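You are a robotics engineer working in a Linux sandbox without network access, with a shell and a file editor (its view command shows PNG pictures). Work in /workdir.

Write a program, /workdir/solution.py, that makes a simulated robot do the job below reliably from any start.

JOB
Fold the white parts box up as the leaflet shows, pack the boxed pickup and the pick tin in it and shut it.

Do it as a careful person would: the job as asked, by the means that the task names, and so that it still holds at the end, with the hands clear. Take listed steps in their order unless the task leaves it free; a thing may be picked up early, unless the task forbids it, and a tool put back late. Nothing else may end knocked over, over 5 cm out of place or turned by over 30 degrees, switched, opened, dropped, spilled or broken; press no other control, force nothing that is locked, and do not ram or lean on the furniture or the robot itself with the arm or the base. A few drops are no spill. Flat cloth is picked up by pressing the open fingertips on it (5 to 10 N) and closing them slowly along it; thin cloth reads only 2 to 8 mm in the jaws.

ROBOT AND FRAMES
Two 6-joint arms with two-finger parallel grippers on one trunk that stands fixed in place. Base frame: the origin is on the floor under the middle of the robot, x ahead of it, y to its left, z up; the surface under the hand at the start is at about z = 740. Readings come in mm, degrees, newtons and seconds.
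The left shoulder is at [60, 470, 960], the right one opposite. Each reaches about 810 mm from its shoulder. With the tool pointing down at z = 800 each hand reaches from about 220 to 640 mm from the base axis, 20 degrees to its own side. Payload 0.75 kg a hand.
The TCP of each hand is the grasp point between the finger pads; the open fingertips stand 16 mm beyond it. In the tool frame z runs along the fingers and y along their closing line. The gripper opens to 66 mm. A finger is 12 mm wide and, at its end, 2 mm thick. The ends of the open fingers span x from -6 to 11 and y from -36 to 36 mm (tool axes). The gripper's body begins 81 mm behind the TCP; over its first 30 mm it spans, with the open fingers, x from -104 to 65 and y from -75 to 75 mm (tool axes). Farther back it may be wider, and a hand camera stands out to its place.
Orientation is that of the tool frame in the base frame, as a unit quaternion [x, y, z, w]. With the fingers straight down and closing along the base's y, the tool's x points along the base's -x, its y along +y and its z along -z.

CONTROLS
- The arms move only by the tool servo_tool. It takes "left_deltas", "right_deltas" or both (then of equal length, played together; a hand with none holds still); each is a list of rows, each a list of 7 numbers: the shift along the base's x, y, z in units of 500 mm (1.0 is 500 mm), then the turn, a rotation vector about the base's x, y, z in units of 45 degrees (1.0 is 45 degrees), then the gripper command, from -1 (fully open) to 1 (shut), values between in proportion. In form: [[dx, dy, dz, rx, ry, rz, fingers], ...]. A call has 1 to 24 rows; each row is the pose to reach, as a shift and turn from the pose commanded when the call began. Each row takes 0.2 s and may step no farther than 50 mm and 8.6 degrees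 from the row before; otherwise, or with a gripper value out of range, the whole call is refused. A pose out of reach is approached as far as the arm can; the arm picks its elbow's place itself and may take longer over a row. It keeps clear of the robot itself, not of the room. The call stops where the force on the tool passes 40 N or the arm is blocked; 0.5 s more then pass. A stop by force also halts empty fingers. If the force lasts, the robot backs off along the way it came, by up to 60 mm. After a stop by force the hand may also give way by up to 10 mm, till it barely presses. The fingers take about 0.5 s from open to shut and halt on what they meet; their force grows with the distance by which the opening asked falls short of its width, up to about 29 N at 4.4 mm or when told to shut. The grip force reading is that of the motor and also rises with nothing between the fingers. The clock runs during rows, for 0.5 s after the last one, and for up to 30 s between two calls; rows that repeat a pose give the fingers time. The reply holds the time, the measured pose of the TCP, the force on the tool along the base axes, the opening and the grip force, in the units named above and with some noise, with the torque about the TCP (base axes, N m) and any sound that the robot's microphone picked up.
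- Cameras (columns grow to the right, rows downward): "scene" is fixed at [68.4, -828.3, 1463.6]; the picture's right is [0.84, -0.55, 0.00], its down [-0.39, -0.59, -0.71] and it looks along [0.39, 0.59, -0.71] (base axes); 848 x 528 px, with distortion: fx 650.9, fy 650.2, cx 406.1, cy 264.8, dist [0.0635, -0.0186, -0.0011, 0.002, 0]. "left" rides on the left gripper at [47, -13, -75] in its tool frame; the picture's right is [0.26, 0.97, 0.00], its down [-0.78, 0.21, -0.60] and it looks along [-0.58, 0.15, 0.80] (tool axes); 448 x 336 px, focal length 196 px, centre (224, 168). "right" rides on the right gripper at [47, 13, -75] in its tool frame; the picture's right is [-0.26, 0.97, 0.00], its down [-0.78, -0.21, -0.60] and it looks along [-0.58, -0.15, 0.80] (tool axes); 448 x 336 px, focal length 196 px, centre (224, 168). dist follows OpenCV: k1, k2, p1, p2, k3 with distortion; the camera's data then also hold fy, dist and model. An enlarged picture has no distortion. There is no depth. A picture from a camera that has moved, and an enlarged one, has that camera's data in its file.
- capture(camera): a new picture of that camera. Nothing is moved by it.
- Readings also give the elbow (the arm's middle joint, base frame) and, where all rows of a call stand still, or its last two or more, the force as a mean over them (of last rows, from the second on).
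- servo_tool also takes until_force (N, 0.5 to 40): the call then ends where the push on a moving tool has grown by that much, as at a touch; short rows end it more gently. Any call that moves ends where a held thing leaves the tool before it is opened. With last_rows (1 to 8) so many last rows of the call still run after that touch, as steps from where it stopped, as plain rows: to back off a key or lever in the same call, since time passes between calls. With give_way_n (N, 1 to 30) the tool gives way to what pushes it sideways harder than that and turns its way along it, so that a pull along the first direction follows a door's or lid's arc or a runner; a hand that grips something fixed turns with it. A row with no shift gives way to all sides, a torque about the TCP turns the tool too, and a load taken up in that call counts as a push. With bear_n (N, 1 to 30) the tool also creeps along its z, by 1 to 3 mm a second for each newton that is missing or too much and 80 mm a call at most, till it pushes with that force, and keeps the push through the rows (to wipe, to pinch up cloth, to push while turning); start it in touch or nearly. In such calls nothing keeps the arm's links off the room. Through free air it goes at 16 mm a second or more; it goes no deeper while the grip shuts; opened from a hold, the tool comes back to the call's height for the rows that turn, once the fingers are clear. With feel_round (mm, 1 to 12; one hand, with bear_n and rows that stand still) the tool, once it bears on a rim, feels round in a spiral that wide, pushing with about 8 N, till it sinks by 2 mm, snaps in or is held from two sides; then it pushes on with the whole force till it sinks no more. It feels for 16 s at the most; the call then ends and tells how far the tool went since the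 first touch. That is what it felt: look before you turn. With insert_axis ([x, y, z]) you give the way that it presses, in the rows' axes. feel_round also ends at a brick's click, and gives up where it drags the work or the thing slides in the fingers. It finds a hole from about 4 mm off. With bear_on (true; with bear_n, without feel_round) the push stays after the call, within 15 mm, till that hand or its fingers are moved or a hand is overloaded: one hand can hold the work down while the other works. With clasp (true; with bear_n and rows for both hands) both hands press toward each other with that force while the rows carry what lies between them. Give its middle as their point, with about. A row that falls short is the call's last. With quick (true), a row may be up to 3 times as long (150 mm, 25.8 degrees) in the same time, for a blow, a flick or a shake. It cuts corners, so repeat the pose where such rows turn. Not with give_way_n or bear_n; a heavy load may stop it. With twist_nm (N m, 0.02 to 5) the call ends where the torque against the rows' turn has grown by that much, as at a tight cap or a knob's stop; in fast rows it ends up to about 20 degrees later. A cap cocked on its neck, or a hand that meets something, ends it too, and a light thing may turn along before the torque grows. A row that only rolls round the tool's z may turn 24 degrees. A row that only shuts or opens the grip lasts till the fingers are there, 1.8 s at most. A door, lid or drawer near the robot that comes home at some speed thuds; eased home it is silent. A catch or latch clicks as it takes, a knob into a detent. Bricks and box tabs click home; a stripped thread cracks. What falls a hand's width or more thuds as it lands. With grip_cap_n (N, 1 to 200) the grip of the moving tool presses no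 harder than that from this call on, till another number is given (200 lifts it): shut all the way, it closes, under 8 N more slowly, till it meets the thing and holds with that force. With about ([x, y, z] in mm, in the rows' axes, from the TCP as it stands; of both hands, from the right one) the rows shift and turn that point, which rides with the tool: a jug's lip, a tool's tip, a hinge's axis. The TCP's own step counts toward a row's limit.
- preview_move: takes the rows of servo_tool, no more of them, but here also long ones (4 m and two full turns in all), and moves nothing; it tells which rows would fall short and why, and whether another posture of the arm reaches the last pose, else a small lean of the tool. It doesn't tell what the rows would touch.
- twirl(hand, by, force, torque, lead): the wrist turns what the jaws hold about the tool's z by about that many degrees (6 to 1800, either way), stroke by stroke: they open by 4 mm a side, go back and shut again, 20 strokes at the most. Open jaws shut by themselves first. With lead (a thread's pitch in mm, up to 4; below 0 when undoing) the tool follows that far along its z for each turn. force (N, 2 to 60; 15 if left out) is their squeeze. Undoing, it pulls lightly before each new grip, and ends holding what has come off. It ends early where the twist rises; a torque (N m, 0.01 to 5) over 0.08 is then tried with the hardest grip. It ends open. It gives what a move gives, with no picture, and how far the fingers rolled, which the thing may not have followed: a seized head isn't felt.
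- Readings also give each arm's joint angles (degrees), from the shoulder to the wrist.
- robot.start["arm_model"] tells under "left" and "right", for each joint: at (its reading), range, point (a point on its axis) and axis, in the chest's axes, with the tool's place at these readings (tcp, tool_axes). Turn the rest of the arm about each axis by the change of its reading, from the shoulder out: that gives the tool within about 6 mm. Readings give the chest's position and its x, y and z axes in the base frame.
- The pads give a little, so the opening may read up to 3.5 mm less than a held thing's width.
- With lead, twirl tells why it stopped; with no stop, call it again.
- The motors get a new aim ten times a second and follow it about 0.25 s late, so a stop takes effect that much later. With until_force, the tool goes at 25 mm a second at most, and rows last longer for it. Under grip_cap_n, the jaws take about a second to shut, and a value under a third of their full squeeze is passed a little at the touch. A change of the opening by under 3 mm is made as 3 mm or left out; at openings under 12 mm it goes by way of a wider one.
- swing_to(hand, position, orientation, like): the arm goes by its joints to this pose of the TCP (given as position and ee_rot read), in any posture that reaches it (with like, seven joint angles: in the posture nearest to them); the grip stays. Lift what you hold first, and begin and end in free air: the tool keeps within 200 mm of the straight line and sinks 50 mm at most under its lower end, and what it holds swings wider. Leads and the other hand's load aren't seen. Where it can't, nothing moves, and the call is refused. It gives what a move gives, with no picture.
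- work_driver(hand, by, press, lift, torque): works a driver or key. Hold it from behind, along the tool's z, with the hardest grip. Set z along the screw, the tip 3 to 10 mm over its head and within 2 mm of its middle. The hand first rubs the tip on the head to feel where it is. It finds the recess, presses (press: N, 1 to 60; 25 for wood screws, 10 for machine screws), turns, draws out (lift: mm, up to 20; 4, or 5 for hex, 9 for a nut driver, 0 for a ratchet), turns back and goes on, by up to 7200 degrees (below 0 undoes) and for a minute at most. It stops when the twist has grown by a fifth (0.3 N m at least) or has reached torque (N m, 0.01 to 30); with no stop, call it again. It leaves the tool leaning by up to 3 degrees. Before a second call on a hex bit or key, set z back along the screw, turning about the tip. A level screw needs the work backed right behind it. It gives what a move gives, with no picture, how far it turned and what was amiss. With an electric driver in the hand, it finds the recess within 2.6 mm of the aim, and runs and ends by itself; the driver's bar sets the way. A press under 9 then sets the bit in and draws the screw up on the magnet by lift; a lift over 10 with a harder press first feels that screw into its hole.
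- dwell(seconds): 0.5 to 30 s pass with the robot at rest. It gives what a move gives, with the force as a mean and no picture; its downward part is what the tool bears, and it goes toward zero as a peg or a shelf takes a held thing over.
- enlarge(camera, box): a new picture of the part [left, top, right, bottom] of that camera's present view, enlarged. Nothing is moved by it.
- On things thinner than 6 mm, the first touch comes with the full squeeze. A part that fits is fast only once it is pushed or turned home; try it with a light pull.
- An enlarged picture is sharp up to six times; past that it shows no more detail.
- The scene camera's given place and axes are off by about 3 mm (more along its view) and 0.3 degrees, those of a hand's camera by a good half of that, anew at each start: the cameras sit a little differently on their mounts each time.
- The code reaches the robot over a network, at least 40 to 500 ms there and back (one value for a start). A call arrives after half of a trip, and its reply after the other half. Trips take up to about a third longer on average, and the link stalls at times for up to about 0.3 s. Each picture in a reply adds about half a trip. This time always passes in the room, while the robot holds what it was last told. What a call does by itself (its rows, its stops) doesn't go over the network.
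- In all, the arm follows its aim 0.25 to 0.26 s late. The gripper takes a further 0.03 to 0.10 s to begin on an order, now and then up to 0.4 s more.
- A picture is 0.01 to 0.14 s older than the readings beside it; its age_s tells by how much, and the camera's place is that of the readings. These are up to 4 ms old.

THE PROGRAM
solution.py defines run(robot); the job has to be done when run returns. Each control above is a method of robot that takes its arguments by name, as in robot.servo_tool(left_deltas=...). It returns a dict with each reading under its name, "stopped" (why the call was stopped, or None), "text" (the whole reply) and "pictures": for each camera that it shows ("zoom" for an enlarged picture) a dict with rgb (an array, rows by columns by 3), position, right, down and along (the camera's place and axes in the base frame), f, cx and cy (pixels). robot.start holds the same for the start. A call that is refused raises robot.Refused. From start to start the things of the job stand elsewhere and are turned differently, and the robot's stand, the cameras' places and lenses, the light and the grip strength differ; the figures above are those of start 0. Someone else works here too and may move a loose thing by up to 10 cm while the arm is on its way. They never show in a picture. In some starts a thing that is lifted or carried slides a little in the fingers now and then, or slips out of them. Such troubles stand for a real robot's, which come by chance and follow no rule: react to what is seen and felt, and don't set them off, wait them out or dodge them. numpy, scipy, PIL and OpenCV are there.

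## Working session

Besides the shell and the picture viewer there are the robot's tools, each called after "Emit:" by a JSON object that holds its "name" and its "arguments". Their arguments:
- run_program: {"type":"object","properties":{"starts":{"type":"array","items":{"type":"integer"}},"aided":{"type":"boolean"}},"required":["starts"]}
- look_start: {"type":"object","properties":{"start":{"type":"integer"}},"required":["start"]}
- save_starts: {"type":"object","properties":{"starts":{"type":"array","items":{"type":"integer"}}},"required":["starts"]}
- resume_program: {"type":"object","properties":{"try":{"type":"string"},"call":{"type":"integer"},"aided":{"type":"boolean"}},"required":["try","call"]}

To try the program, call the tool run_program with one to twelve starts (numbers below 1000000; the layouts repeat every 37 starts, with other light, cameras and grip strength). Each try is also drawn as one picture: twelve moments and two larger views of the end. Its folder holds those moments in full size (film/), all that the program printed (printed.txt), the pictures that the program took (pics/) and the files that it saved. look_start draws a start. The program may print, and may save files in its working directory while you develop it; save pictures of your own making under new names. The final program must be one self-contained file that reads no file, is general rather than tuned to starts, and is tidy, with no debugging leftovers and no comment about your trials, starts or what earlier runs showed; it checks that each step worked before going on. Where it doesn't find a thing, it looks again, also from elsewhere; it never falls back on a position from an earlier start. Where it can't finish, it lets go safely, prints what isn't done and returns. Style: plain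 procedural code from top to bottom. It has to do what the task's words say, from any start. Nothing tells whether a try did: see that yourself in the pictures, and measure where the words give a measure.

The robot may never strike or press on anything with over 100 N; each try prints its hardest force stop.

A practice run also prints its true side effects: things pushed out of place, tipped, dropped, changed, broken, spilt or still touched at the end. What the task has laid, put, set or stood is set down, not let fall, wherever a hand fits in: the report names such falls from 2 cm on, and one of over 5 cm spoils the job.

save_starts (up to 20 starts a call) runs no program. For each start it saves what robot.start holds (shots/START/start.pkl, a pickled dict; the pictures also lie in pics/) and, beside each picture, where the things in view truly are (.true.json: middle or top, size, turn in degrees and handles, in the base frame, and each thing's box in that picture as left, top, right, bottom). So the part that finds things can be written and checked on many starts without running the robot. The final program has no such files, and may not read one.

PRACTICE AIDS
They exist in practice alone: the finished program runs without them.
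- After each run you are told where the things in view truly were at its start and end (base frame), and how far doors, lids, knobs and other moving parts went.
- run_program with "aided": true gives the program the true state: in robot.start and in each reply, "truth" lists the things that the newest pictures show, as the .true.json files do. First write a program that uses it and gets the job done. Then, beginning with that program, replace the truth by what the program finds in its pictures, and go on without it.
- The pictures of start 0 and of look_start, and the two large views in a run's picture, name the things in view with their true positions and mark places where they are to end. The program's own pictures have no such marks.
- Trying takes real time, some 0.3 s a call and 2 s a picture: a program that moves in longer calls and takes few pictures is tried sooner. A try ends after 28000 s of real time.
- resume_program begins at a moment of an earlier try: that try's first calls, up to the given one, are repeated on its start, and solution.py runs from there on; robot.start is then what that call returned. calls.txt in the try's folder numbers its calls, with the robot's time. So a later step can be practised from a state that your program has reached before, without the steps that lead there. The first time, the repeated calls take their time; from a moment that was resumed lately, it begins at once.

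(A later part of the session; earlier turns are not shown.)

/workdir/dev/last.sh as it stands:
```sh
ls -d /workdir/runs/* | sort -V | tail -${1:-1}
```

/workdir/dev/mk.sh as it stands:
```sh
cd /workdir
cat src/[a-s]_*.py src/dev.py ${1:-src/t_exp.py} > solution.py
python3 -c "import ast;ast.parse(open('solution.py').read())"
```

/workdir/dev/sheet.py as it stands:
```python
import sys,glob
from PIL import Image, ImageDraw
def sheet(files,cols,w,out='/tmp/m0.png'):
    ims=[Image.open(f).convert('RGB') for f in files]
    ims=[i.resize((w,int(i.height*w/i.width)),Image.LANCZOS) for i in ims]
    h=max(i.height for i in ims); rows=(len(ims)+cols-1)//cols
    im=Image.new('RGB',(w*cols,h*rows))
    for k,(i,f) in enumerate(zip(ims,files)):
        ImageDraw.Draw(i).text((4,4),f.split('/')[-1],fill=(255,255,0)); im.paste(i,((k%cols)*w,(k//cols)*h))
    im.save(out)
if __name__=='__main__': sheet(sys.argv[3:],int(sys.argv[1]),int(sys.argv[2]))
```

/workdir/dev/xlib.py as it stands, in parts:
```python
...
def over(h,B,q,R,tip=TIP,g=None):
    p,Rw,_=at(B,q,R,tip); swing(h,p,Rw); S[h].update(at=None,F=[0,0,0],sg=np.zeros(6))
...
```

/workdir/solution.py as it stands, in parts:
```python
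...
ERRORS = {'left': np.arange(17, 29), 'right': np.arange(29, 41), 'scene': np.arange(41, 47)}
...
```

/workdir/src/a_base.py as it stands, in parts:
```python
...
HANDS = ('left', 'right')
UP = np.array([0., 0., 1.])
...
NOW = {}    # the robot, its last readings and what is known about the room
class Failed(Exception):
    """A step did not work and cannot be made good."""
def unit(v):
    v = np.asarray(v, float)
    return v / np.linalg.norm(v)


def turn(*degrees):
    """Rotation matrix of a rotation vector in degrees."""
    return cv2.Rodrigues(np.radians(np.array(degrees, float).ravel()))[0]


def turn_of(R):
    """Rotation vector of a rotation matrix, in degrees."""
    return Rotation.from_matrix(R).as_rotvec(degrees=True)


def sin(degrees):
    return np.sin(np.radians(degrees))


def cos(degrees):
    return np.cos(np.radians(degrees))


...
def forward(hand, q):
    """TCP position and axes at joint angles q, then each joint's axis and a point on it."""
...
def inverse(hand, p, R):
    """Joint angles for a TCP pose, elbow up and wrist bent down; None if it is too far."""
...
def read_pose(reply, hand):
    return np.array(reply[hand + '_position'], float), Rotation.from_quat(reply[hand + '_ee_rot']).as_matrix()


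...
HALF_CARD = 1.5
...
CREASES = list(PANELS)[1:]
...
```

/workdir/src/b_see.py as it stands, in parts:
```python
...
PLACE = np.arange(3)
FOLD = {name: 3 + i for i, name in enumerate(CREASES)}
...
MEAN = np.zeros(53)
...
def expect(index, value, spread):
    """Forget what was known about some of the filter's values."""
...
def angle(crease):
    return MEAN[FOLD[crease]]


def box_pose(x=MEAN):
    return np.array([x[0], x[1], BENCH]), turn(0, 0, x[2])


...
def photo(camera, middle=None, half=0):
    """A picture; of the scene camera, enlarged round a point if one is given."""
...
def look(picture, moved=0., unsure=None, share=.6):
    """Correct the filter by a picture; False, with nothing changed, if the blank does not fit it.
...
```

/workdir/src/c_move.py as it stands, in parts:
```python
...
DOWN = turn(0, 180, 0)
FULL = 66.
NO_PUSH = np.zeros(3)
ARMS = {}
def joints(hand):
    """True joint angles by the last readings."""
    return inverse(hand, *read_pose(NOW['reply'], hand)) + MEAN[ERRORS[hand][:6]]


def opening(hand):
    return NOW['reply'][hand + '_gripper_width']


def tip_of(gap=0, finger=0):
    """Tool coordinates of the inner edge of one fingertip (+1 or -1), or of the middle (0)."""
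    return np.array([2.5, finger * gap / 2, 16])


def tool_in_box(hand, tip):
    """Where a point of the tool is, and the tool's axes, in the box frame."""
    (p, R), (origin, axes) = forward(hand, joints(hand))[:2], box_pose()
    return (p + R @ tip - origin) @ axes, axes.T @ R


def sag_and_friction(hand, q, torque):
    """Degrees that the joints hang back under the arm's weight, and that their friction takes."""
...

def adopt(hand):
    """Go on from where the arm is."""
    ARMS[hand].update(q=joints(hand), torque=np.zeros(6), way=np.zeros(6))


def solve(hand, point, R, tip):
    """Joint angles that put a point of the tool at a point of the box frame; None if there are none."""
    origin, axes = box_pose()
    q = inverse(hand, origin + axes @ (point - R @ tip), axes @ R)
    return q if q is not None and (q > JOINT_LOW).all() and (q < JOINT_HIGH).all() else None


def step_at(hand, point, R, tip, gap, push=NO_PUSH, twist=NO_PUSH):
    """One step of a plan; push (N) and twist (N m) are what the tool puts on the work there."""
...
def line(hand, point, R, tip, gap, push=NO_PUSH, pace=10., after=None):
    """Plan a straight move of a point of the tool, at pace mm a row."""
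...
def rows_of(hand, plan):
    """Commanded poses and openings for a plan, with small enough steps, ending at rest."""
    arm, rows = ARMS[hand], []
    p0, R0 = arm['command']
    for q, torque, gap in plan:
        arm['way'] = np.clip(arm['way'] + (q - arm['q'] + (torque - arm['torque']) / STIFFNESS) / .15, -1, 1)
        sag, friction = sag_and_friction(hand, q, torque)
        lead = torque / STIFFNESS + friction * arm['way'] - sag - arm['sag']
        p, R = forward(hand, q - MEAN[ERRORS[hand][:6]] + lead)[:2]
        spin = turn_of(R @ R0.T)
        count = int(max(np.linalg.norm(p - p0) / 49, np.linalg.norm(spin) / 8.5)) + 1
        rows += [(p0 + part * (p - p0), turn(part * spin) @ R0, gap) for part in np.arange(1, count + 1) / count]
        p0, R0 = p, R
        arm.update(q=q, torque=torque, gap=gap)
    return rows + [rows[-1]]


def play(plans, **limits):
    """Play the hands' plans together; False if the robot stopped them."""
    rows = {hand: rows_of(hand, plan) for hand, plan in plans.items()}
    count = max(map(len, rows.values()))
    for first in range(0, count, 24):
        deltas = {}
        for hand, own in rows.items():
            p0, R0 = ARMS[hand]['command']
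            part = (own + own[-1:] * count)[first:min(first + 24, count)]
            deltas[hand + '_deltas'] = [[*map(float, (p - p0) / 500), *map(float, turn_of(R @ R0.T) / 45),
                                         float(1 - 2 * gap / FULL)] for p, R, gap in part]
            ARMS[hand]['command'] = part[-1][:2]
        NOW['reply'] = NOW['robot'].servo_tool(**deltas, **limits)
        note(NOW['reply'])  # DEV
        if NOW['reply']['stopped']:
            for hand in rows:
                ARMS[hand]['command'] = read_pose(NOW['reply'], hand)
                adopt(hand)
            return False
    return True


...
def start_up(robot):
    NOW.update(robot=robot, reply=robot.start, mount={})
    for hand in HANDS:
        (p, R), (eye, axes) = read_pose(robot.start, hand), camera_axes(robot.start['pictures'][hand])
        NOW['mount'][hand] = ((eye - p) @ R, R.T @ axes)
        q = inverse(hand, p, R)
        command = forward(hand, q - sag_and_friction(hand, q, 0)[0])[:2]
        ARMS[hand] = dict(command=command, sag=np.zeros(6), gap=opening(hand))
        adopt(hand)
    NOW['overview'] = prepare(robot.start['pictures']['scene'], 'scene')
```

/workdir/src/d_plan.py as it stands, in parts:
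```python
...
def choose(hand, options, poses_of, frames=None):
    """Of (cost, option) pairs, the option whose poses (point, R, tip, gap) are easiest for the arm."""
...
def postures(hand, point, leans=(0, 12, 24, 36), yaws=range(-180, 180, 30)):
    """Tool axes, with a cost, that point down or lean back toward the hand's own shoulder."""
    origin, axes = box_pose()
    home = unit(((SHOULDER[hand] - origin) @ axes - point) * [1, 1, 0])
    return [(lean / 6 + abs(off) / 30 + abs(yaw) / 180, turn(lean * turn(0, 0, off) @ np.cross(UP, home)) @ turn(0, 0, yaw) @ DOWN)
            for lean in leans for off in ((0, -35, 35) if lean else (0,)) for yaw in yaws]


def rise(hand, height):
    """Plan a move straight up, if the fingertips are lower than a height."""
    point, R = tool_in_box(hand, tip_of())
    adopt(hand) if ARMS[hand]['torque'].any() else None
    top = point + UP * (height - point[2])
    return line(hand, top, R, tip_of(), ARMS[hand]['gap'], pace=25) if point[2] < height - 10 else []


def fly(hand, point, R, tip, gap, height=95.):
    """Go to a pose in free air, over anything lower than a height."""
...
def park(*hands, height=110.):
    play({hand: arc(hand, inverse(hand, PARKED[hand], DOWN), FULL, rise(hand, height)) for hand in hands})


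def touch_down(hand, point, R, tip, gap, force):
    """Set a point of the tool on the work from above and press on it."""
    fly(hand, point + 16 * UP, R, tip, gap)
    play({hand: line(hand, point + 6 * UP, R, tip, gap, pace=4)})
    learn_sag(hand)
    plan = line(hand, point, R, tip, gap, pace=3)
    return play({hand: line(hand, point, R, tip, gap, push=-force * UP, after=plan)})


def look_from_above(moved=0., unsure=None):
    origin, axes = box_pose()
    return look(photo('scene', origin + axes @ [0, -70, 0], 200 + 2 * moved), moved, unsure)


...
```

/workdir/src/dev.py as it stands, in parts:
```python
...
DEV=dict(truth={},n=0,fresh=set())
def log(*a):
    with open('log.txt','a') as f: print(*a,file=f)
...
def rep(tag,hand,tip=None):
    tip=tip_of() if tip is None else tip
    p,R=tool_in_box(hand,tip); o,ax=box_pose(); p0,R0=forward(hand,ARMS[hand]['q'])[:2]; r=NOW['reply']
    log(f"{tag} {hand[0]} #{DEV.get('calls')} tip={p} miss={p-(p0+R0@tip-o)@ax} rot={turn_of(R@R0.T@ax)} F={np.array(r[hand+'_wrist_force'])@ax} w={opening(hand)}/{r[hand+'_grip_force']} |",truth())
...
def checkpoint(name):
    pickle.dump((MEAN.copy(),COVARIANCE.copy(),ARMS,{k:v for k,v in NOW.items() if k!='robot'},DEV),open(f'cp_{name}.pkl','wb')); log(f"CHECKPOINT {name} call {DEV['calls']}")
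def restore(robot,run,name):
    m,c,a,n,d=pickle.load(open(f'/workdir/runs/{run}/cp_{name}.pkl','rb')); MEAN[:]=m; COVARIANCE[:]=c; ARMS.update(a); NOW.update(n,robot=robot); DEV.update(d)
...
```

View /tmp/m0.png

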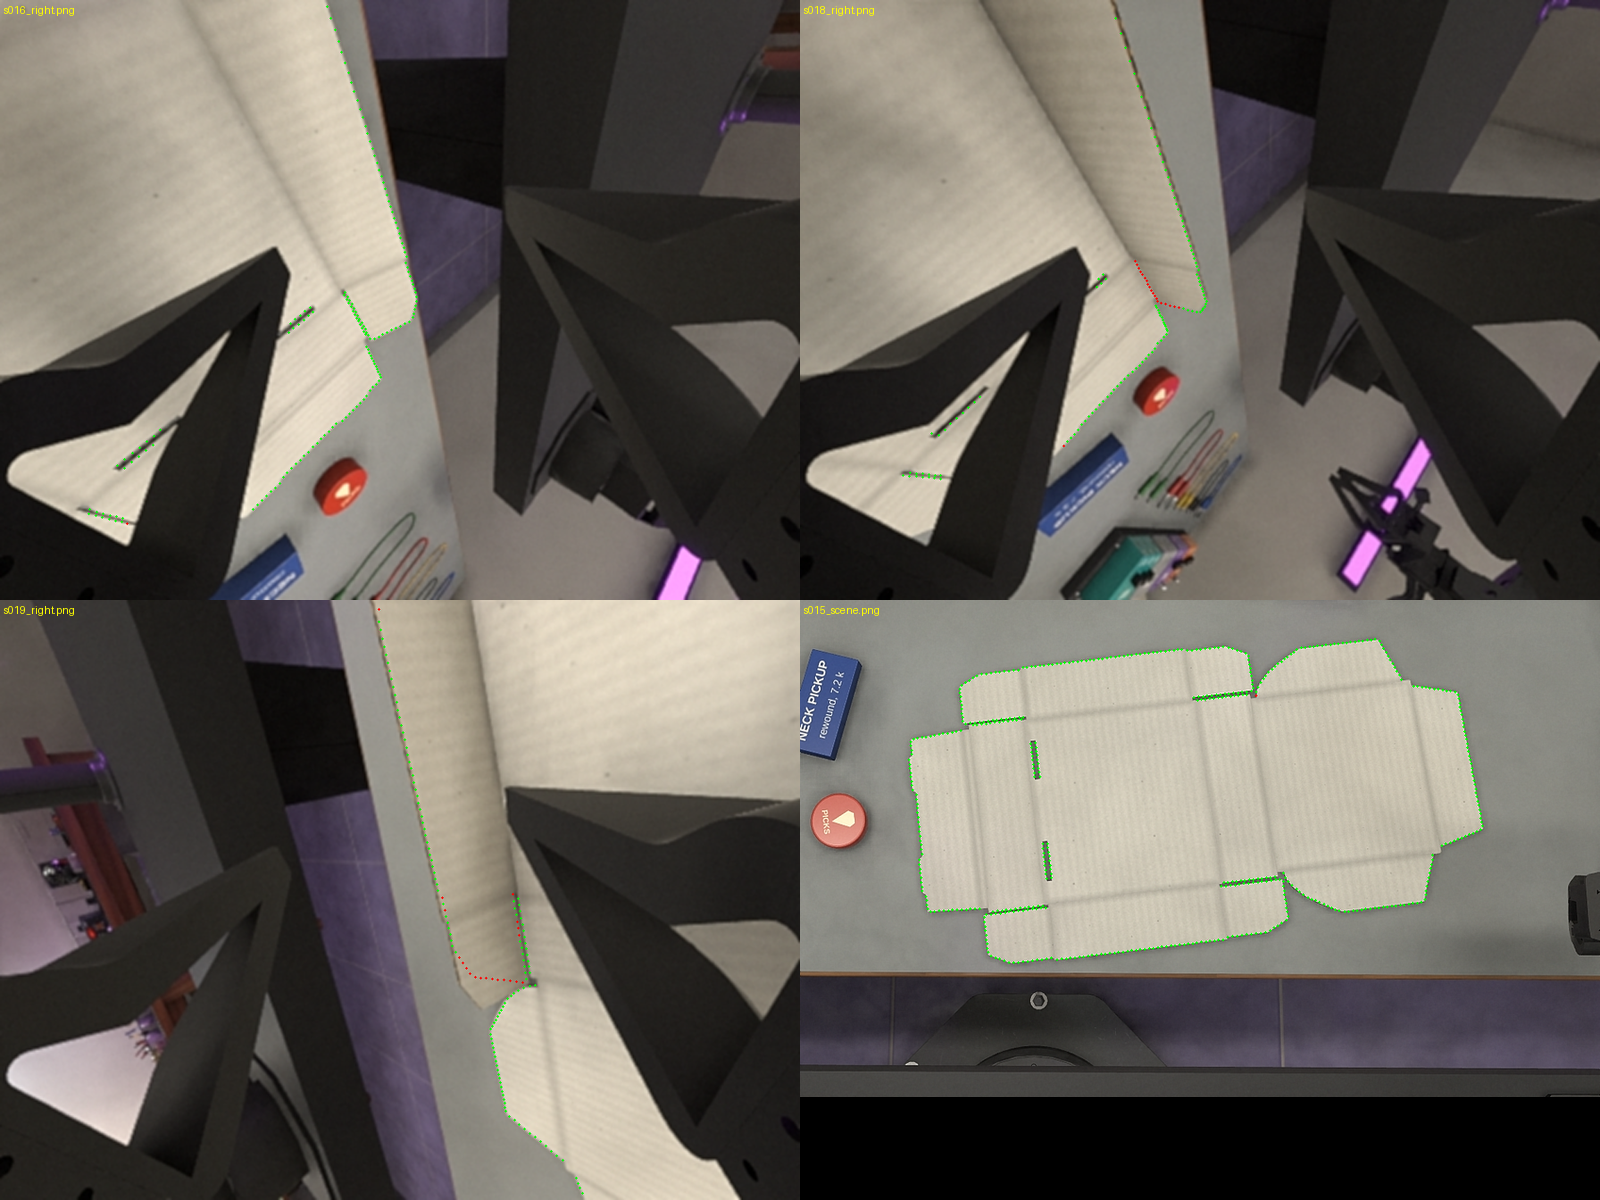

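```bash
cd /workdir; python3 - <<'EOF'
import re
p='src/c_move.py'; s=open(p).read()
s=s.replace('''def adopt(hand):
    """Go on from where the arm is."""
    ARMS[hand].update(q=joints(hand), torque=np.zeros(6), way=np.zeros(6))
''','''def adopt(hand):
    """Go on from where the arm is."""
    ARMS[hand].update(q=joints(hand), torque=np.zeros(6), way=np.zeros(6))


def settle(hand):
    """At the start and after a stop, the robot's own command is what keeps the arm where it is."""
    q = inverse(hand, *read_pose(NOW['reply'], hand))
    ARMS[hand]['command'] = forward(hand, q - sag_and_friction(hand, q, 0)[0] - ARMS[hand]['sag'])[:2]
    adopt(hand)
''')
s=s.replace('''                ARMS[hand]['command'] = read_pose(NOW['reply'], hand)
                adopt(hand)
''','''                settle(hand)
''')
s=s.replace('''        q = inverse(hand, p, R)
        command = forward(hand, q - sag_and_friction(hand, q, 0)[0])[:2]
        ARMS[hand] = dict(command=command, sag=np.zeros(6), gap=opening(hand))
        adopt(hand)
''','''        ARMS[hand] = dict(sag=np.zeros(6), gap=opening(hand))
        settle(hand)
''')
s=s.replace('''    """Commanded poses and openings for a plan, with small enough steps, ending at rest."""''','''    """Commanded poses for a plan, in small enough steps; the quicker fingers get theirs a row later."""''')
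s=s.replace('''turn(part * spin) @ R0, gap) for part in np.arange(1, count + 1) / count]
        p0, R0 = p, R''','''turn(part * spin) @ R0, arm['gap']) for part in np.arange(1, count + 1) / count]
        p0, R0 = p, R''')
s=s.replace("    return rows + [rows[-1]]\n","    return rows + [(p0, R0, arm['gap'])]\n")
open(p,'w').write(s)

p='src/d_plan.py'; s=open(p).read()
s=s.replace('''def touch_down(''','''def lowest_tip(R):
    """The corner of the closed fingertips that meets a level face first."""
    return tip_of() - np.clip(R[2] * [40, 14, 0], [-6, -2, 0], [6, 2, 0])


def touch_down(''')
s=s.replace('''def look_from_above(''','''def hold_down(hand, spots, force, shift=NO_PUSH, spin=0.):
    """Press the closed fingertips on the easiest of some spots, given best first; they may have to slide on."""
    options = [(cost + 2 * rank, (np.r_[spot, 2 * HALF_CARD], R))
               for rank, spot in enumerate(spots) for cost, R in postures(hand, np.r_[spot, 0], (12, 24, 36, 45))]
    point, R = choose(hand, options, lambda option: [(p, option[1], tip_of(), 0)
                                                     for p in (option[0], turn(0, 0, spin) @ option[0] + shift)])
    if not touch_down(hand, point, R, lowest_tip(R), 0, force):
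        raise Failed(f'the {hand} hand cannot hold the box down')
    return point, R


def lift_off(*hands):
    """Take the pressure off first, so that nothing is dragged, then rise."""
    plans = {}
    for hand in hands:
        point, R = tool_in_box(hand, tip_of())
        plans[hand] = line(hand, point + 2 * UP, R, tip_of(), ARMS[hand]['gap'])
        plans[hand] = line(hand, point + 12 * UP, R, tip_of(), ARMS[hand]['gap'], after=plans[hand])
    play(plans)


def look_from_above(''')
open(p,'w').write(s)
EOF
cat > src/e_fold.py <<'EOF'
# ---------------------------------------------------------------- folding with one hand
# One fingertip presses on the card inside a crease. The other takes the panel by its cut edge,
# and the hand rolls about the first. Card springs back to about 0.6 of a fold, so it takes a
# few bites, and the last one folds the panel far over.

PINCHES = {     # crease: a point on it, the way out from it, the panel's width
    'far side': ((86.5, -15), (1, 0), 51.7), 'near side': ((-86.5, -15), (-1, 0), 51.7),
    'far wing': ((82.5, -222), (1, 0), 44.), 'near wing': ((-82.5, -222), (-1, 0), 44.),
    'flap': ((0, -287), (0, -1), 44.7), 'top': ((0, 132.5), (0, 1), 56.8)}
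ROLL = 42.


def bite(hand, crease, fold, overfold):
    """Take a panel that stands at the angle fold and roll it up; one that stands high is pressed to overfold."""
    hinge, out, width = PINCHES[crease]
    out = np.r_[out, 0.]
    axis = np.cross(out, UP)
    reach, depth = width * cos(fold) + HALF_CARD * sin(fold), max(0, width * sin(fold) - 3)
    low = fold < 30
    inset = np.clip(FULL - 5 - reach, 5, 8 if fold < 10 else (.6 * width - depth) / sin(ROLL) if low else 22)
    anchor = np.r_[hinge, 2 * HALF_CARD] - inset * out
    gap = min(FULL, inset + reach + 5)

    def sticking(roll):
        """The panel's angle while its edge stays on the finger where it was taken."""
        return roll + np.degrees(np.arcsin(min(.95, (depth + inset * sin(roll)) / width)))

    def span(roll, fold):
        """The opening at which the outer finger holds the panel at an angle."""
        if fold - roll < 90:
            return width * cos(fold - roll) + inset * cos(roll) + HALF_CARD * sin(fold - roll)
        return (inset * sin(fold) + HALF_CARD) / sin(fold - roll)

    def pose(option, roll, gap):
        finger, lean = option
        R = turn(roll * axis) @ turn(lean * out) @ np.array([np.cross(finger * out, UP), -finger * out, -UP]).T
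        return anchor, R, tip_of(gap, finger) + [6 * finger * np.sign(lean), 0, 0], gap

    def steps(option, stages, force, squeeze=0):
        return [step_at(hand, *pose(option, roll, gap)[:3], max(0, gap - squeeze), -force * UP) for roll, gap in stages]

    rolling = [(roll, span(roll, sticking(roll))) for roll in np.linspace(3, ROLL, 9)]
    options = [(abs(lean) / 3, (finger, lean)) for finger in (1, -1) for lean in range(-30, 31, 10)]
    option = choose(hand, options, lambda option: [pose(option, 0, gap), pose(option, *rolling[-1])])
    tilt = -2.2 if fold < 10 else 0
    touch_down(hand, *pose(option, tilt, gap), 14)
    rep('press', hand, pose(option, 0, gap)[2])  # DEV
    if low:
        play({hand: steps(option, [(tilt, inset + reach)] * 2, 14, FULL)}, grip_cap_n=10)
        log(f'  gripped {opening(hand)} expected {inset + reach:.1f}')  # DEV
        play({hand: steps(option, rolling, 14, FULL)})
        last = rolling[-1][1]
    else:
        closing = [(ROLL, span(ROLL, fold)) for fold in np.arange(min(overfold, sticking(ROLL)), overfold + 1, 2)]
        closing = [(ROLL, gap) for gap in np.linspace(rolling[-1][1], closing[-1][1], 9)[1:]]
        play({hand: steps(option, [(0, inset + reach)] + rolling, 14, 3)}, grip_cap_n=12)
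        rep(f'rolled {rolling[-1][1]:.1f} {sticking(ROLL):.0f}', hand, pose(option, 0, opening(hand))[2])  # DEV
        play({hand: steps(option, closing, 14, 3)}, grip_cap_n=24)
        last = closing[-1][1]
    rep(f'done {last:.1f} inset {inset:.0f}', hand, pose(option, 0, opening(hand))[2])  # DEV
    plan = steps(option, [(ROLL, gap) for gap in np.linspace(last, FULL, 2 + int((FULL - last) / 7))[1:]], 6)
    _, R, tip, _ = pose(option, ROLL, FULL)
    plan = line(hand, anchor + 3 * UP, R, tip, FULL, after=plan + plan[-1:])
    play({hand: line(hand, anchor - 45 * R[:, 2] + 45 * UP, R, tip, FULL, pace=20, after=plan)}, grip_cap_n=200)


def fold_up(hand, crease, goal, overfold):
    """Bite after bite, till the panel rests at the goal's angle or higher."""
    for _ in range(5):
        fold = angle(crease) + (angle('inner') if crease == 'top' else 0)
        if fold >= goal:
            return
        bite(hand, crease, fold, overfold)
        sync(hand)
    log(f'the {crease} does not stay up')


def slide(goal, spots):
    """Press fingertips on spots of the blank and slide it to a place (x, y, turn); turning takes both hands."""
    start = MEAN[PLACE].copy()
    shift, spin = np.r_[goal[:2] - start[:2], 0] @ turn(0, 0, start[2]), goal[2] - start[2]
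    holds = {hand: hold_down(hand, own, 9, shift, spin) for hand, own in spots.items()}
    count = int(max(2, (np.linalg.norm(shift) + 4 * abs(spin)) / 8))
    plans = {}
    for hand, (point, R) in holds.items():
        path = [turn(0, 0, part * spin) @ point + part * shift for part in np.linspace(0, 1, count + 1)]
        plans[hand] = [step_at(hand, b, R, lowest_tip(R), 0, 4 * unit(b - a) - 9 * UP) for a, b in zip(path, path[1:])]
        plans[hand].append(step_at(hand, path[-1], R, lowest_tip(R), 0, -9 * UP))
    play(plans)
    lift_off(*holds)
    MEAN[PLACE] = goal


# ---------------------------------------------------------------- folding with both hands

def fold_ear(hand, side, end, overfold):
    """One finger sweeps an ear round; the other stays outside the side wall, and the two pinch it over."""
    s, e = (1 if side == 'far' else -1), (1 if end == 'front' else -1)
    wall, ear = angle(side + ' side'), angle(f'{side} {end} ear')
    inward, onward = np.array([-s, 0, 0.]), np.array([0, e, 0.])
    hinge = np.array([s * 86.5, e * 79, 22.])
    start = min(0, 36 * sin(ear)) - 50 * cos(wall) - 22
    path = [(start, 34), (0, 36), (18, 32), (32, 18), (38, 0), (38, -18), (34, -20), (5 + 32 * np.tan(np.radians(180 - overfold)), -20)]

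    def poses(option):
        finger, lean, tilt = option
        found = []
        for number, (a, b) in enumerate(path):
            tilted = turn(tilt * onward * (number < 4)) @ turn(lean * np.cross(UP, onward))
            R = tilted @ np.array([np.cross(-finger * inward, UP), finger * inward, -UP]).T
            gap = np.clip(a + (20 if number < 6 else 2), 0, FULL)
            found.append((hinge + a * inward + (b - 12 * np.tan(np.radians(lean))) * onward, R, tip_of(gap, finger), gap))
        return found

    options = [(abs(lean) / 3 + abs(tilt) / 3, (finger, lean, tilt))
               for finger in (1, -1) for lean in (-10, 0, 10, 20, 30) for tilt in (-10, 0, 10)]
    sweep = poses(choose(hand, options, poses))
    fly(hand, *sweep[0])
    plan = None
    for pose in sweep[1:]:
        plan = line(hand, *pose, pace=7, after=plan)
    play({hand: plan})
    rep('ear', hand, sweep[-1][2])  # DEV
    plan = None
    for pose in sweep[-3:2:-1]:
        plan = line(hand, *pose, after=plan)
    play({hand: line(hand, pose[0] + 70 * UP, *pose[1:], pace=20, after=plan)})
EOF
cat >> src/dev.py <<'EOF'
def true_place():
    T=DEV['truth']; L=dict(zip(('far side','near side','front','back'),((86.5,0),(-86.5,0),(0,81.6),(0,-81.6))))
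    ks=[k for k in L if k in DEV['fresh']]
    if len(ks)<3: b=T['white parts box']; return np.array([b['centre'][0],b['centre'][1],b['yaw']%360-180.])
    A=np.array([L[k] for k in ks]); B=np.array([T[k]['pivot'][:2] for k in ks]); a=A-A.mean(0); b=B-B.mean(0)
    th=np.degrees(np.arctan2((a[:,0]*b[:,1]-a[:,1]*b[:,0]).sum(),(a*b).sum()))
    return np.r_[B.mean(0)-turn(0,0,th)[:2,:2]@A.mean(0),th]
def sync(hand=None):
    c=photo('scene',box_pose()[0]+[0,-70,0],230)
    if 'offset' not in DEV: DEV['offset']=MEAN[:3]-true_place(); log('offset',DEV['offset'])
    expect(PLACE,true_place()+DEV['offset'],[2,2,1])
    for k in CREASES:
        if k in DEV['fresh']: expect(FOLD[k],DEV['truth'][k]['now'],1.)
    look(c,share=.4)
    if hand: look(photo(hand),share=.5)
EOF
cat > src/t_exp.py <<'EOF'
def run(robot):
    restore(robot,'017_start12','cal'); sync()
    slide(np.array([360,-100,0.]),{'left':[(0,110),(0,165)],'right':[(0,-210),(0,-150)]}); park(*HANDS); sync()
    checkpoint('placed')
    fold_up('right','near side',78,150); fold_up('right','far side',78,150); park('right'); sync(); checkpoint('sides')
    hold_down('left',[(0,110),(0,165)],12)
    for side in ('far','near'): fold_ear('right',side,'back',143); sync()
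    lift_off('left'); park('left'); hold_down('right',[(0,-150),(0,-210)],12)
    for side in ('far','near'): fold_ear('left',side,'front',143); sync()
    lift_off('right'); park(*HANDS); sync(); checkpoint('ears')
EOF
sh dev/mk.sh
```

```text
(no output)
```

Emit:
{"name": "resume_program", "arguments": {"try": "runs/017_start12", "call": 23, "aided": true}}

```text
start 12: the program crashed; ended at 225 s after 70 calls; force stops 1, the hardest at 41 N; side effects: po box left side is still touched; picture: runs/018_start12/film.png
truly, at the start (base frame, mm): white parts box middle [425.0, -79.0, 741.0], turned -175.0 degrees; boxed pickup middle [501.0, 188.0, 750.0], turned -14.0 degrees; white parts box inside top [425.0, -81.0, 743.0], turned -175.0 degrees; pick tin middle [392.0, 169.0, 749.0], turned -171.0 degrees; white parts box right side middle [313.0, -88.0, 741.0], turned to -0.0 degrees (shut 90.0, open 0.0); white parts box right back ear middle [321.0, -194.0, 741.0], turned to 0.0 degrees (shut 90.0, open 0.0); white parts box back wall middle [433.0, -186.0, 741.0], turned to -0.0 degrees (shut 90.0, open 0.0); white parts box right front ear middle [304.0, 20.0, 741.0], turned to -0.0 degrees (shut 90.0, open 0.0); white parts box front wall middle [416.0, 28.0, 741.0], turned to -0.0 degrees (shut 90.0, open 0.0); white parts box right lid wing middle [340.0, -299.0, 741.0], turned to 0.0 degrees (shut 90.0, open 0.0); white parts box inner wall middle [412.0, 85.0, 741.0], turned to -0.0 degrees (shut 90.0, open 0.0); white parts box wall top middle [414.0, 57.0, 741.0], turned to -0.0 degrees (shut 90.0, open 0.0); white parts box lid middle [441.0, -287.0, 741.0], turned to 0.0 degrees (shut 90.0, open 0.0); white parts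 box left side middle [536.0, -70.0, 741.0], turned to 0.0 degrees (shut 90.0, open 0.0); white parts box left back ear middle [545.0, -176.0, 741.0], turned to 0.0 degrees (shut 90.0, open 0.0); green power lead middle [390.0, 421.0, 743.0]
truly, at the end (base frame, mm): white parts box middle [171.0, 10.0, 172.0], turned -27.0 degrees; boxed pickup middle [501.0, 188.0, 750.0], turned -14.0 degrees; white parts box inside top [169.0, 9.0, 171.0], turned -27.0 degrees; pick tin middle [392.0, 169.0, 749.0], turned -171.0 degrees; green power lead middle [390.0, 421.0, 743.0]; green power plug middle [483.0, 388.0, 745.0], turned -90.0 degrees; green power plug middle [483.0, 452.0, 745.0], turned -90.0 degrees; red jack plug middle [473.0, 527.0, 747.0], turned -90.0 degrees
truly, parts that move: white parts box right side turns from 90 (shut) to 0 (open) degrees: -0 at the start, -0 to 28.1 on the way, 10 at the end; white parts box right back ear turns from 90 (shut) to 0 (open) degrees: 0 at the start, 0 to 0.7 on the way, -0 at the end; white parts box back wall turns from 90 (shut) to 0 (open) degrees: -0 at the start, -0 to 0.1 on the way, 0.1 at the end; white parts box right front ear turns from 90 (shut) to 0 (open) degrees: -0 at the start, -0.2 to 2 on the way, 2 at the end; white parts box front wall turns from 90 (shut) to 0 (open) degrees: -0 at the start, -0 to 0.4 on the way, 0.1 at the end; white parts box right lid wing turns from 90 (shut) to 0 (open) degrees: 0 at the start, 0 to 1.2 on the way, 1.2 at the end; white parts box inner wall turns from 90 (shut) to 0 (open) degrees: -0 at the start, -0 to -0 on the way, -0 at the end; white parts box wall top turns from 90 (shut) to 0 (open) degrees: -0 at the start, -0 to 0.6 on the way, 0.1 at the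 end
Traceback (most recent call last):
  File "solution.py", line 873, in run
    fold_up('right','near side',78,150); fold_up('right','far side',78,150); park('right'); sync(); checkpoint('sides')
                                         ~~~~~~~^^^^^^^^^^^^^^^^^^^^^^^^^^^
  File "solution.py", line 747, in fold_up
    bite(hand, crease, fold, overfold)
    ~~~~^^^^^^^^^^^^^^^^^^^^^^^^^^^^^^
  File "solution.py", line 718, in bite
    option = choose(hand, options, lambda option: [pose(option, 0, gap), pose(option, *rolling[-1])])
  File "solution.py", line 591, in choose
    raise Failed(f'the {hand} hand has no room for its work')
<run_path>.Failed: the right hand has no room for its work
```

```bash
cd /workdir; d=$(sh dev/last.sh); cut -c1-230 $d/log.txt
```

```text
offset [ 2.9 -3.4 -0.1]
  look12 s 487/487  box=427.2,-82.1,4.5 ||  box=425,-79,741,5 t0
  choose left margin 25 cost 2.0 #6
  choose right margin 15 cost 5.2 #162
  look13 s 479/479  box=362.5,-101.0,2.0 ||  box=360,-98,742,2 t0
CHECKPOINT placed call 34
  choose right margin 10 cost 0.0 #3
   >> right hand out of reach, approached as far as the arm can: row 4 (row 4: the arm would meet the robot's body; short by 18.0 mm and 3.0 degrees)
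press r #38 tip=[-77.6 -13.7   9.5] miss=[0.9 1.3 6.5] rot=[ 0.  -0.2  1. ] F=[-4.6 -7.6 13.8] w=66.0/0.0 | T=1 box=360,-98,742,2 t0
  gripped 0.0 expected 59.7
done 57.5 inset 8 r #40 tip=[-84.4 -13.3  16.9] miss=[15.5  1.7 -5.4] rot=[-0.2 -4.2  0.3] F=[-2.6 -1.8  2.6] w=0.0/0.0 | T=1 box=360,-98,742,2 t0
  look14 s 383/414  box=363.4,-100.7,1.9 ||  box=361,-97,741,2 t0
  look15 r 156/157  box=363.6,-100.8,1.9 ||  box=361,-97,741,2 t0
  choose right margin 10 cost 0.0 #3
   >> right hand out of reach, approached as far as the arm can: row 3 (row 3: the arm would meet the robot's body; short by 4.0 mm and 0.0 degrees)
press r #46 tip=[-78.  -14.5   9.9] miss=[0.5 0.5 6.9] rot=[ 0.1 -0.1  0.3] F=[-0.9 -4.3 11.6] w=66.0/0.0 |  box=361,-97,741,2 t0
  gripped 0.0 expected 59.7
done 57.5 inset 8 r #48 tip=[-88.8 -10.1  19.7] miss=[11.   4.9 -2.6] rot=[ 0.5 -3.3 -0.7] F=[-3.2 -3.   1.1] w=0.0/0.1 |  box=361,-97,741,2 t0
  look16 s 382/417  box=365.0,-100.2,1.7 ||  box=362,-97,742,2 t0
  look17 r 164/164  box=365.2,-100.3,1.8 ||  box=362,-97,742,2 t0
  choose right margin 11 cost 0.0 #3
   >> right hand out of reach, approached as far as the arm can: row 4 (row 4: the arm would meet the robot's body; short by 17.0 mm and 3.0 degrees)
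press r #54 tip=[-77.6 -15.9   4.9] miss=[ 0.9 -0.9  1.9] rot=[ 0.1 -0.3 -0.2] F=[-3.1 -5.5  8.8] w=65.6/0.0 |  box=363,-96,741,2 t0
  gripped 47.9 expected 59.7
done 57.5 inset 8 r #56 tip=[-81.   -1.9  13.1] miss=[12.2 13.1 -3.1] rot=[ 1.8 -2.8 -2.4] F=[-1.7 -2.1  0.9] w=18.0/0.1 |  box=371,-90,741,1 t0
  look18 s 397/429  box=376.3,-92.2,0.6 ||  box=374,-89,742,1 t0
  look19 r 156/158  box=376.5,-92.3,0.7 ||  box=374,-89,742,1 t0
  choose right margin 20 cost 0.0 #3
press r #62 tip=[-78.7 -16.3   4.9] miss=[-0.2 -1.3  1.9] rot=[-0.1  0.4 -0.1] F=[ 3.7  4.9 14.2] w=66.0/0.8 |  box=374,-89,741,1 t0
  gripped 59.2 expected 59.7
done 57.5 inset 8 r #64 tip=[-83.5 -10.1   5.8] miss=[ 4.5  4.9 -5.7] rot=[ 0.5 -0.3 -3. ] F=[-2.1 -2.5  2.4] w=32.0/0.0 | Sn=4 box=370,-82,741,0 t0
  look20 s 389/423 Sn=4 box=377.9,-83.3,-1.1 || Sn=4 box=375,-80,741,-1 t0
  look21 r 150/151 Sn=4 box=378.0,-83.3,-1.1 || Sn=4 box=375,-80,741,-1 t0
  choose right margin 21 cost 0.0 #10
press r #71 tip=[-81.1 -16.6   4.9] miss=[-2.6 -1.6  1.9] rot=[0.2 0.7 0.3] F=[ 3.1  4.4 13.3] w=66.0/0.0 | Sn=4 box=375,-80,741,-1 t0
  gripped 57.1 expected 59.7
   STOP stopped in row 8 (right hand): the force on the tool passed its limit at 41 N (the readings are from after the stop); the commanded pose is now the measured one
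done 57.4 inset 8 r #73 tip=[-76.8 -11.4   6. ] miss=[0. 0. 0.] rot=[ 0. -0.  0.] F=[1.1 2.1 4.8] w=54.1/4.2 | Sn=28 box=380,-78,741,-4 t0
  look22 s 481/515 Sn=8 Wf=-1 Wn=1 box=419.3,-84.9,-7.6 || Sn=8 Ebn=1 Wn=1 box=416,-81,741,-8 t0
  look23 r 124/124 Sn=8 Wf=-1 Wn=1 box=419.7,-84.9,-7.6 || Sn=8 Ebn=1 Wn=1 box=416,-81,741,-8 t0
the near side does not stay up
  choose right margin 17 cost 3.3 #4
   >> right hand out of reach, approached as far as the arm can: row 5 (row 5: joint 2 at its end (1 is at the shoulder); short by 23.0 mm and 4.0 degrees)
press r #80 tip=[90.7 -7.2  3.3] miss=[12.2  7.8  0.3] rot=[ 2.  -2.2 -1.5] F=[ 4.5  4.6 28.5] w=64.9/0.0 | Sn=8 Ebf=1 Ebn=1 box=449,-58,741,-8 t0
  gripped 57.8 expected 59.7
done 57.5 inset 8 r #82 tip=[-44.  -20.4   4.4] miss=[-143.8   -5.4  -17.8] rot=[ 0.6 38.2 17. ] F=[ 2.9  0.1 20.1] w=0.0/14.4 | Sf=1 Sn=9 Ebf=1 box=318,-61,741,-1 t0
  look24 s 312/357 Sn=9 Wn=1 box=298.4,-63.9,-0.1 || Sf=1 Sn=9 Ebf=1 box=296,-61,742,0 t0
  look25 r 142/145 Sf=1 Sn=9 Wn=1 box=298.6,-63.8,-0.0 || Sf=1 Sn=9 Ebf=1 box=296,-61,742,0 t0
  choose right margin 25 cost 0.0 #3
press r #88 tip=[ 73.6 -13.6   4.6] miss=[-4.9  1.4  1.6] rot=[ 1.6 -0.1  1.2] F=[ 5.7  7.2 12.7] w=65.3/0.1 | Sf=1 Sn=9 Ebf=1 box=295,-62,741,0 t0
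  gripped 63.2 expected 59.7
done 57.5 inset 8 r #90 tip=[-41.7 -34.    5.5] miss=[-135.4  -19.   -11.2] rot=[-0.9 38.8 13.8] F=[ 0.5 -2.1 16.2] w=16.7/0.1 | Sf=1 Sn=10 Efn=2 Ebf=1 box=224,-88,741,3 t0
   >> heard: thud
  look26 s 3/325 Sf=1 Sn=9 Wn=1 box=175.4,-0.6,157.0 ||  box=172,3,178,157 t116
  look27 r 1/206 Sf=1 Sn=9 Wn=1 box=174.7,-0.3,157.0 ||  box=171,10,172,153 t117
  choose right margin -22 cost 3.3 #11
```

```bash
cd /workdir; d=$(sh dev/last.sh); tail -32 $d/calls.txt | cut -c1-200; ls $d/film; python3 dev/sheet.py 3 530 $d/film/*
```

```text
62 140.1 s servo_tool
63 146.1 s servo_tool
64 148.8 s servo_tool
65 151.6 s servo_tool
66 151.7 s enlarge
67 152.3 s capture
68 158.3 s servo_tool
69 160.5 s servo_tool
70 161.9 s servo_tool
71 164.4 s servo_tool
72 170.4 s servo_tool
73 172.4 s servo_tool
74 175.7 s servo_tool
75 175.8 s enlarge
76 176.4 s capture
77 178.6 s servo_tool
78 183.6 s servo_tool
79 189.1 s servo_tool
80 191.3 s servo_tool
81 197.3 s servo_tool
82 200.6 s servo_tool
83 203.4 s servo_tool
84 203.5 s enlarge
85 204.1 s capture
86 209.1 s servo_tool
87 210.1 s servo_tool
88 212.1 s servo_tool
89 218.3 s servo_tool
90 221.5 s servo_tool
91 224.4 s servo_tool
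92 224.5 s enlarge
93 225.1 s capture
00_0s.png
01_17s.png
02_42s.png
03_55s.png
04_74s.png
05_89s.png
06_107s.png
07_120s.png
08_146s.png
09_170s.png
10_209s.png
11_225s.png
```

View /tmp/m0.png

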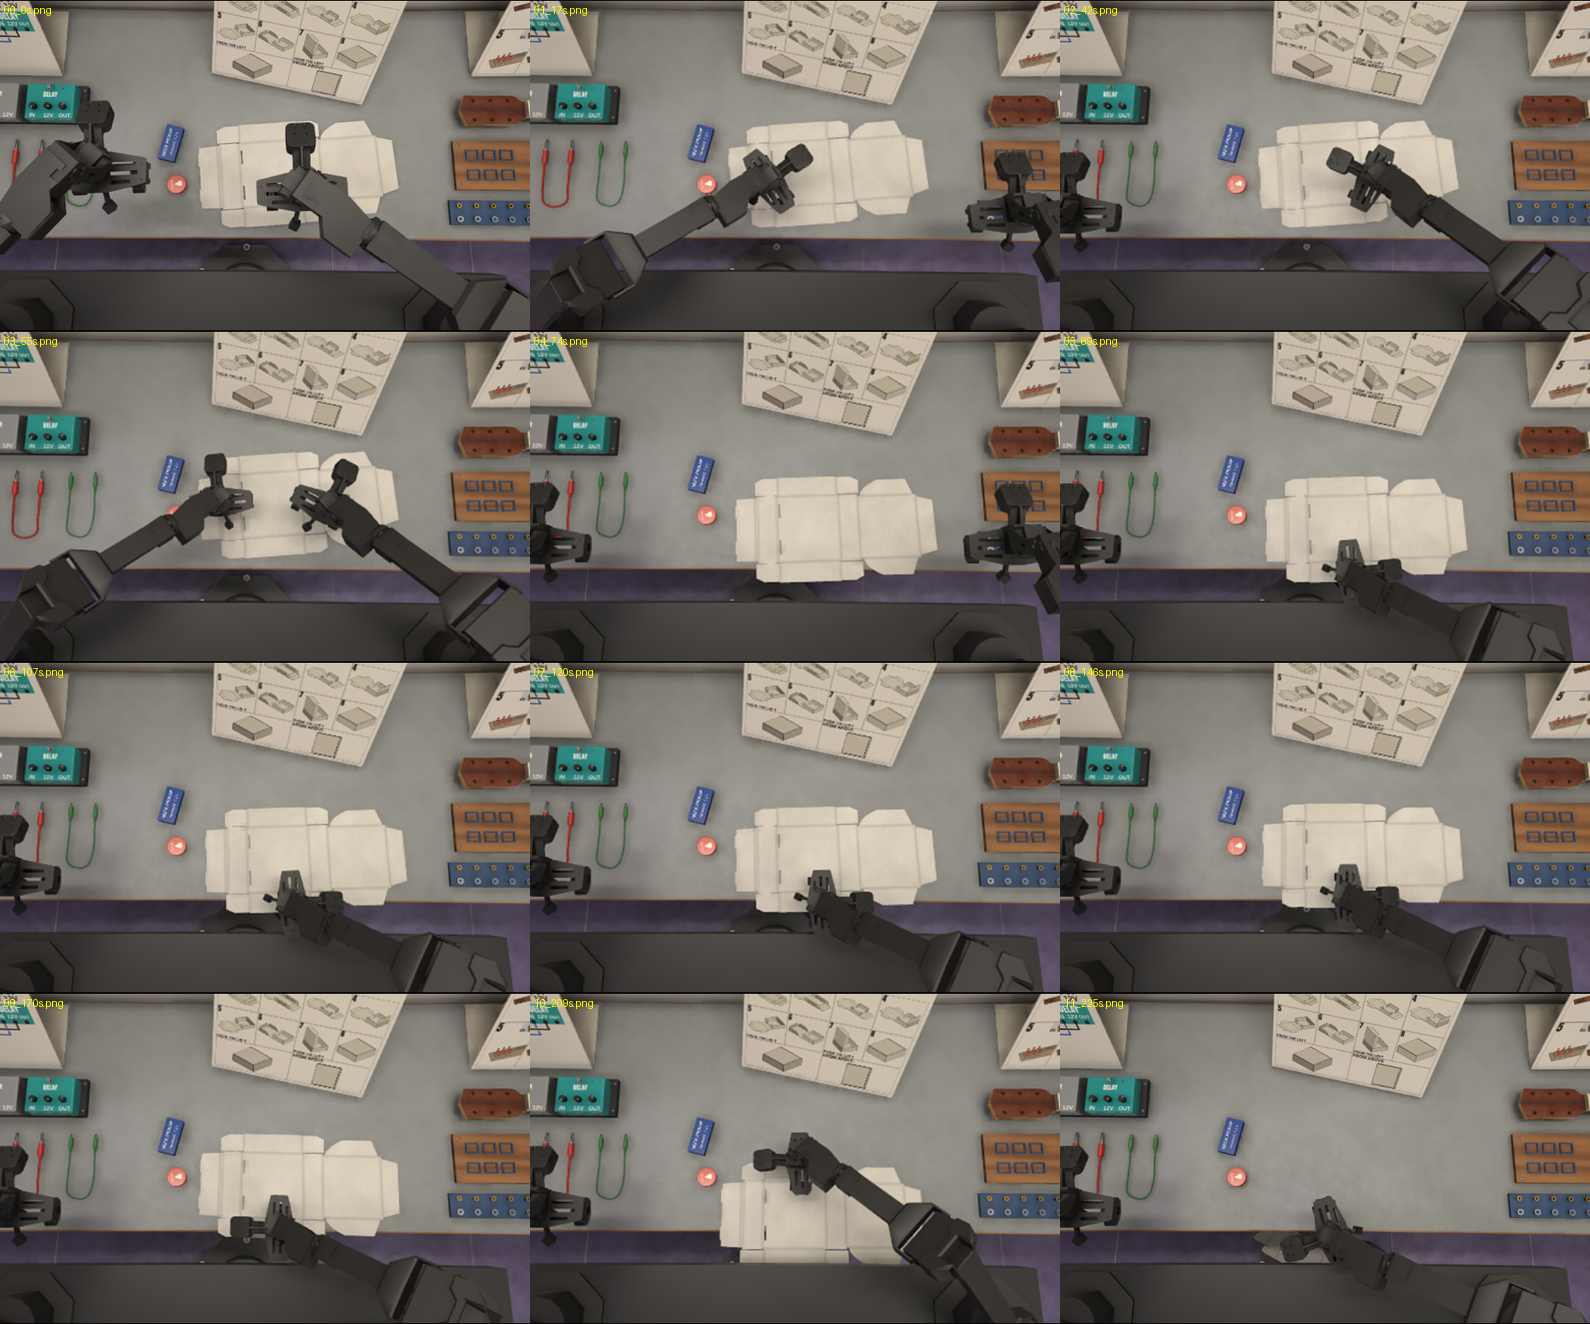

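```bash
cd /workdir; cat > dev/fake.py <<'EOF'
import sys,os,types
sys.path.insert(0,'/workdir'); os.makedirs('/tmp/fk',exist_ok=True); os.chdir('/tmp/fk')
import solution as S, numpy as np
from scipy.spatial.transform import Rotation
class Fake:
    verbose=False
    def servo_tool(s,**k):
        r=dict(S.NOW['reply'],stopped=None,text=''); r.pop('truth',None)
        for h in S.HANDS:
            if h+'_deltas' in k:
                if s.verbose: print(h,'\n',np.array(k[h+'_deltas'])*[500,500,500,45,45,45,33])
                p,R=S.forward(h,S.ARMS[h]['q']-S.MEAN[S.ERRORS[h][:6]])[:2]
                r[h+'_position']=p; r[h+'_ee_rot']=Rotation.from_matrix(R).as_quat(); r[h+'_gripper_width']=S.ARMS[h]['gap']
                if s.verbose: print('q',S.ARMS[h]['q'])
        return r
S.log=lambda *a:print(*a)
EOF
cat > /tmp/a.py <<'EOF'
exec(open('/workdir/dev/fake.py').read())
f=Fake(); S.restore(f,'018_start12','placed'); f.verbose=True
S.MEAN[:3]=298.6,-63.8,0
S.bite('right','far side',0,150)
EOF
python3 /tmp/a.py | cut -c1-150 | tail -52
```

```text
 [ 109.   371.7  -96.     2.8   -2.    90.5  -31.7]
 [ 107.3  369.4 -119.4    2.7   -1.4   90.2  -31.7]
 [ 107.6  369.5 -138.4    2.6   -1.4   90.   -31.7]
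 [ 107.9  369.5 -157.5    2.5   -1.4   89.9  -31.7]
 [ 108.3  369.5 -176.5    2.4   -1.4   89.7  -31.7]
 [ 108.3  369.5 -176.5    2.4   -1.4   89.7  -31.7]]
q [ 47.7  49.   68.5   1.8  64.  -43.1]
right 
 [[  0.1  -0.   -3.3  -0.   -0.   -0.  -31.7]
 [  0.1  -0.   -6.7  -0.   -0.   -0.1 -31.7]
 [  0.2  -0.  -10.   -0.   -0.   -0.1 -31.7]
 [  0.2  -0.  -10.   -0.   -0.   -0.1 -31.7]]
q [ 47.7  50.   68.5   1.8  62.9 -43.1]
right 
 [[  0.1  -0.   -3.   -0.   -0.   -0.  -31.7]
 [  0.1   0.   -6.   -0.   -0.   -0.  -31.7]
 [  0.2  -3.1 -11.8  -0.7  -0.2   0.3 -31.7]
 [ -0.2  -5.9 -17.7  -1.4  -0.2   0.5 -31.7]
 [ -0.2  -5.9 -17.7  -1.4  -0.2   0.5 -31.7]]
q [ 47.7  50.7  68.5   1.8  62.3 -43.1]
press r #37 tip=[ 78.5 -15.    3. ] miss=[-0.  0. -0.] rot=[-0.  0.  0.] F=[ 2.9  0.4 -0.3] w=64.7/0.0 |  box=360,-98,742,2 t0
right 
 [[ -1.6   1.5   4.9   0.4  -0.2  -0.3 -31.7]
 [ -1.6   1.5   4.9   0.4  -0.2  -0.3  33. ]
 [ -1.6   1.5   4.9   0.4  -0.2  -0.3  33. ]]
q [ 47.9  50.3  69.2   1.9  62.  -42.9]
  gripped 0 expected 59.7
right 
 [[ -3.6  -1.3   1.3  -0.4  -4.6  -0.7  33. ]
 [ -7.1  -2.7   2.2  -0.8  -9.   -1.2  33. ]
 [-10.3  -4.4   2.7  -1.2 -13.4  -1.8  33. ]
 [-13.3  -6.3   3.1  -1.6 -17.9  -2.4  33. ]
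 [-16.   -8.3   3.3  -2.1 -22.6  -3.   33. ]
 [-18.5 -10.    3.4  -2.4 -27.3  -3.6  33. ]
 [-21.  -11.5   3.3  -2.6 -32.   -4.   33. ]
 [-23.7 -14.    2.5  -3.1 -36.7  -4.5  33. ]
 [-26.7 -16.3   0.1  -3.6 -41.2  -4.7  33. ]
 [-26.7 -16.3   0.1  -3.6 -41.2  -4.7  33. ]]
q [ 63.8  40.7  98.  -66.   41.1  25.9]
done 57.5 inset 8 r #39 tip=[ 99.9 -15.   22.2] miss=[0. 0. 0.] rot=[ 0. -0.  0.] F=[ 2.9  0.4 -0.3] w=0/0.0 |  box=360,-98,742,2 t0
right 
 [[ 11.    8.6  21.8   0.9  -2.4   1.2  33. ]
 [ 12.8   8.2  23.1   1.   -2.3   1.  -28.8]
 [ 12.8   8.2  23.1   1.   -2.3   1.  -33. ]
 [ 18.4  13.3  39.5   1.5  -4.    1.8 -33. ]
 [  8.2  10.1  50.6   1.   -3.4   1.9 -33. ]
 [  1.5   9.8  65.2   1.   -3.3   2.  -33. ]
 [ -5.1   9.6  79.8   1.   -3.1   2.1 -33. ]
 [-11.7   9.4  94.4   1.   -3.    2.2 -33. ]
 [-18.4   9.2 109.    1.   -2.8   2.3 -33. ]
 [-18.4   9.2 109.    1.   -2.8   2.3 -33. ]]
q [ 67.   28.6 100.9 -56.5  47.6  15.8]
```

```bash
cd /workdir; cat >> src/dev.py <<'EOF'
def probe(hand,poses):
    p0,R0=ARMS[hand]['command']
    r=NOW['robot'].preview_move(**{hand+'_deltas':[[*map(float,(p-p0)/500),*map(float,turn_of(R@R0.T)/45),-1.] for p,R in poses]}); DEV['calls']+=1
    return r['text']
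EOF
cat > src/t_exp.py <<'EOF'
def run(robot):
    restore(robot,'018_start12','placed')
    for y in (-30,-120,-220,-330):
        for yaw in (90,-90):
            t=probe('right',[(np.array([x,y,748.]),turn(0,0,yaw)@DOWN) for x in np.arange(330,160,-10.)]); log(y,yaw,t[:330].replace('\n',' '))
    a=np.array([78.5,-15,40.]); out=np.array([1.,0,0]); R0=np.array([np.cross(out,UP),-out,-UP]).T
    fly('right',a,R0,tip_of(60,1),60)
    for k in range(2):
        for rolls in ([3,8,13],[18,23,28],[33,38,42]):
            play({'right':[step_at('right',a,turn(0,-r,0)@R0,tip_of(60,1),60,-14*k*UP) for r in rolls]})
            rep('roll','right',tip_of(60,1)); log(ARMS['right']['q'],NOW['reply']['right_joint angles'])
        a[2]=3; touch_down('right',a,R0,tip_of(60,1),60,14)
EOF
sh dev/mk.sh
```

```text
(no output)
```

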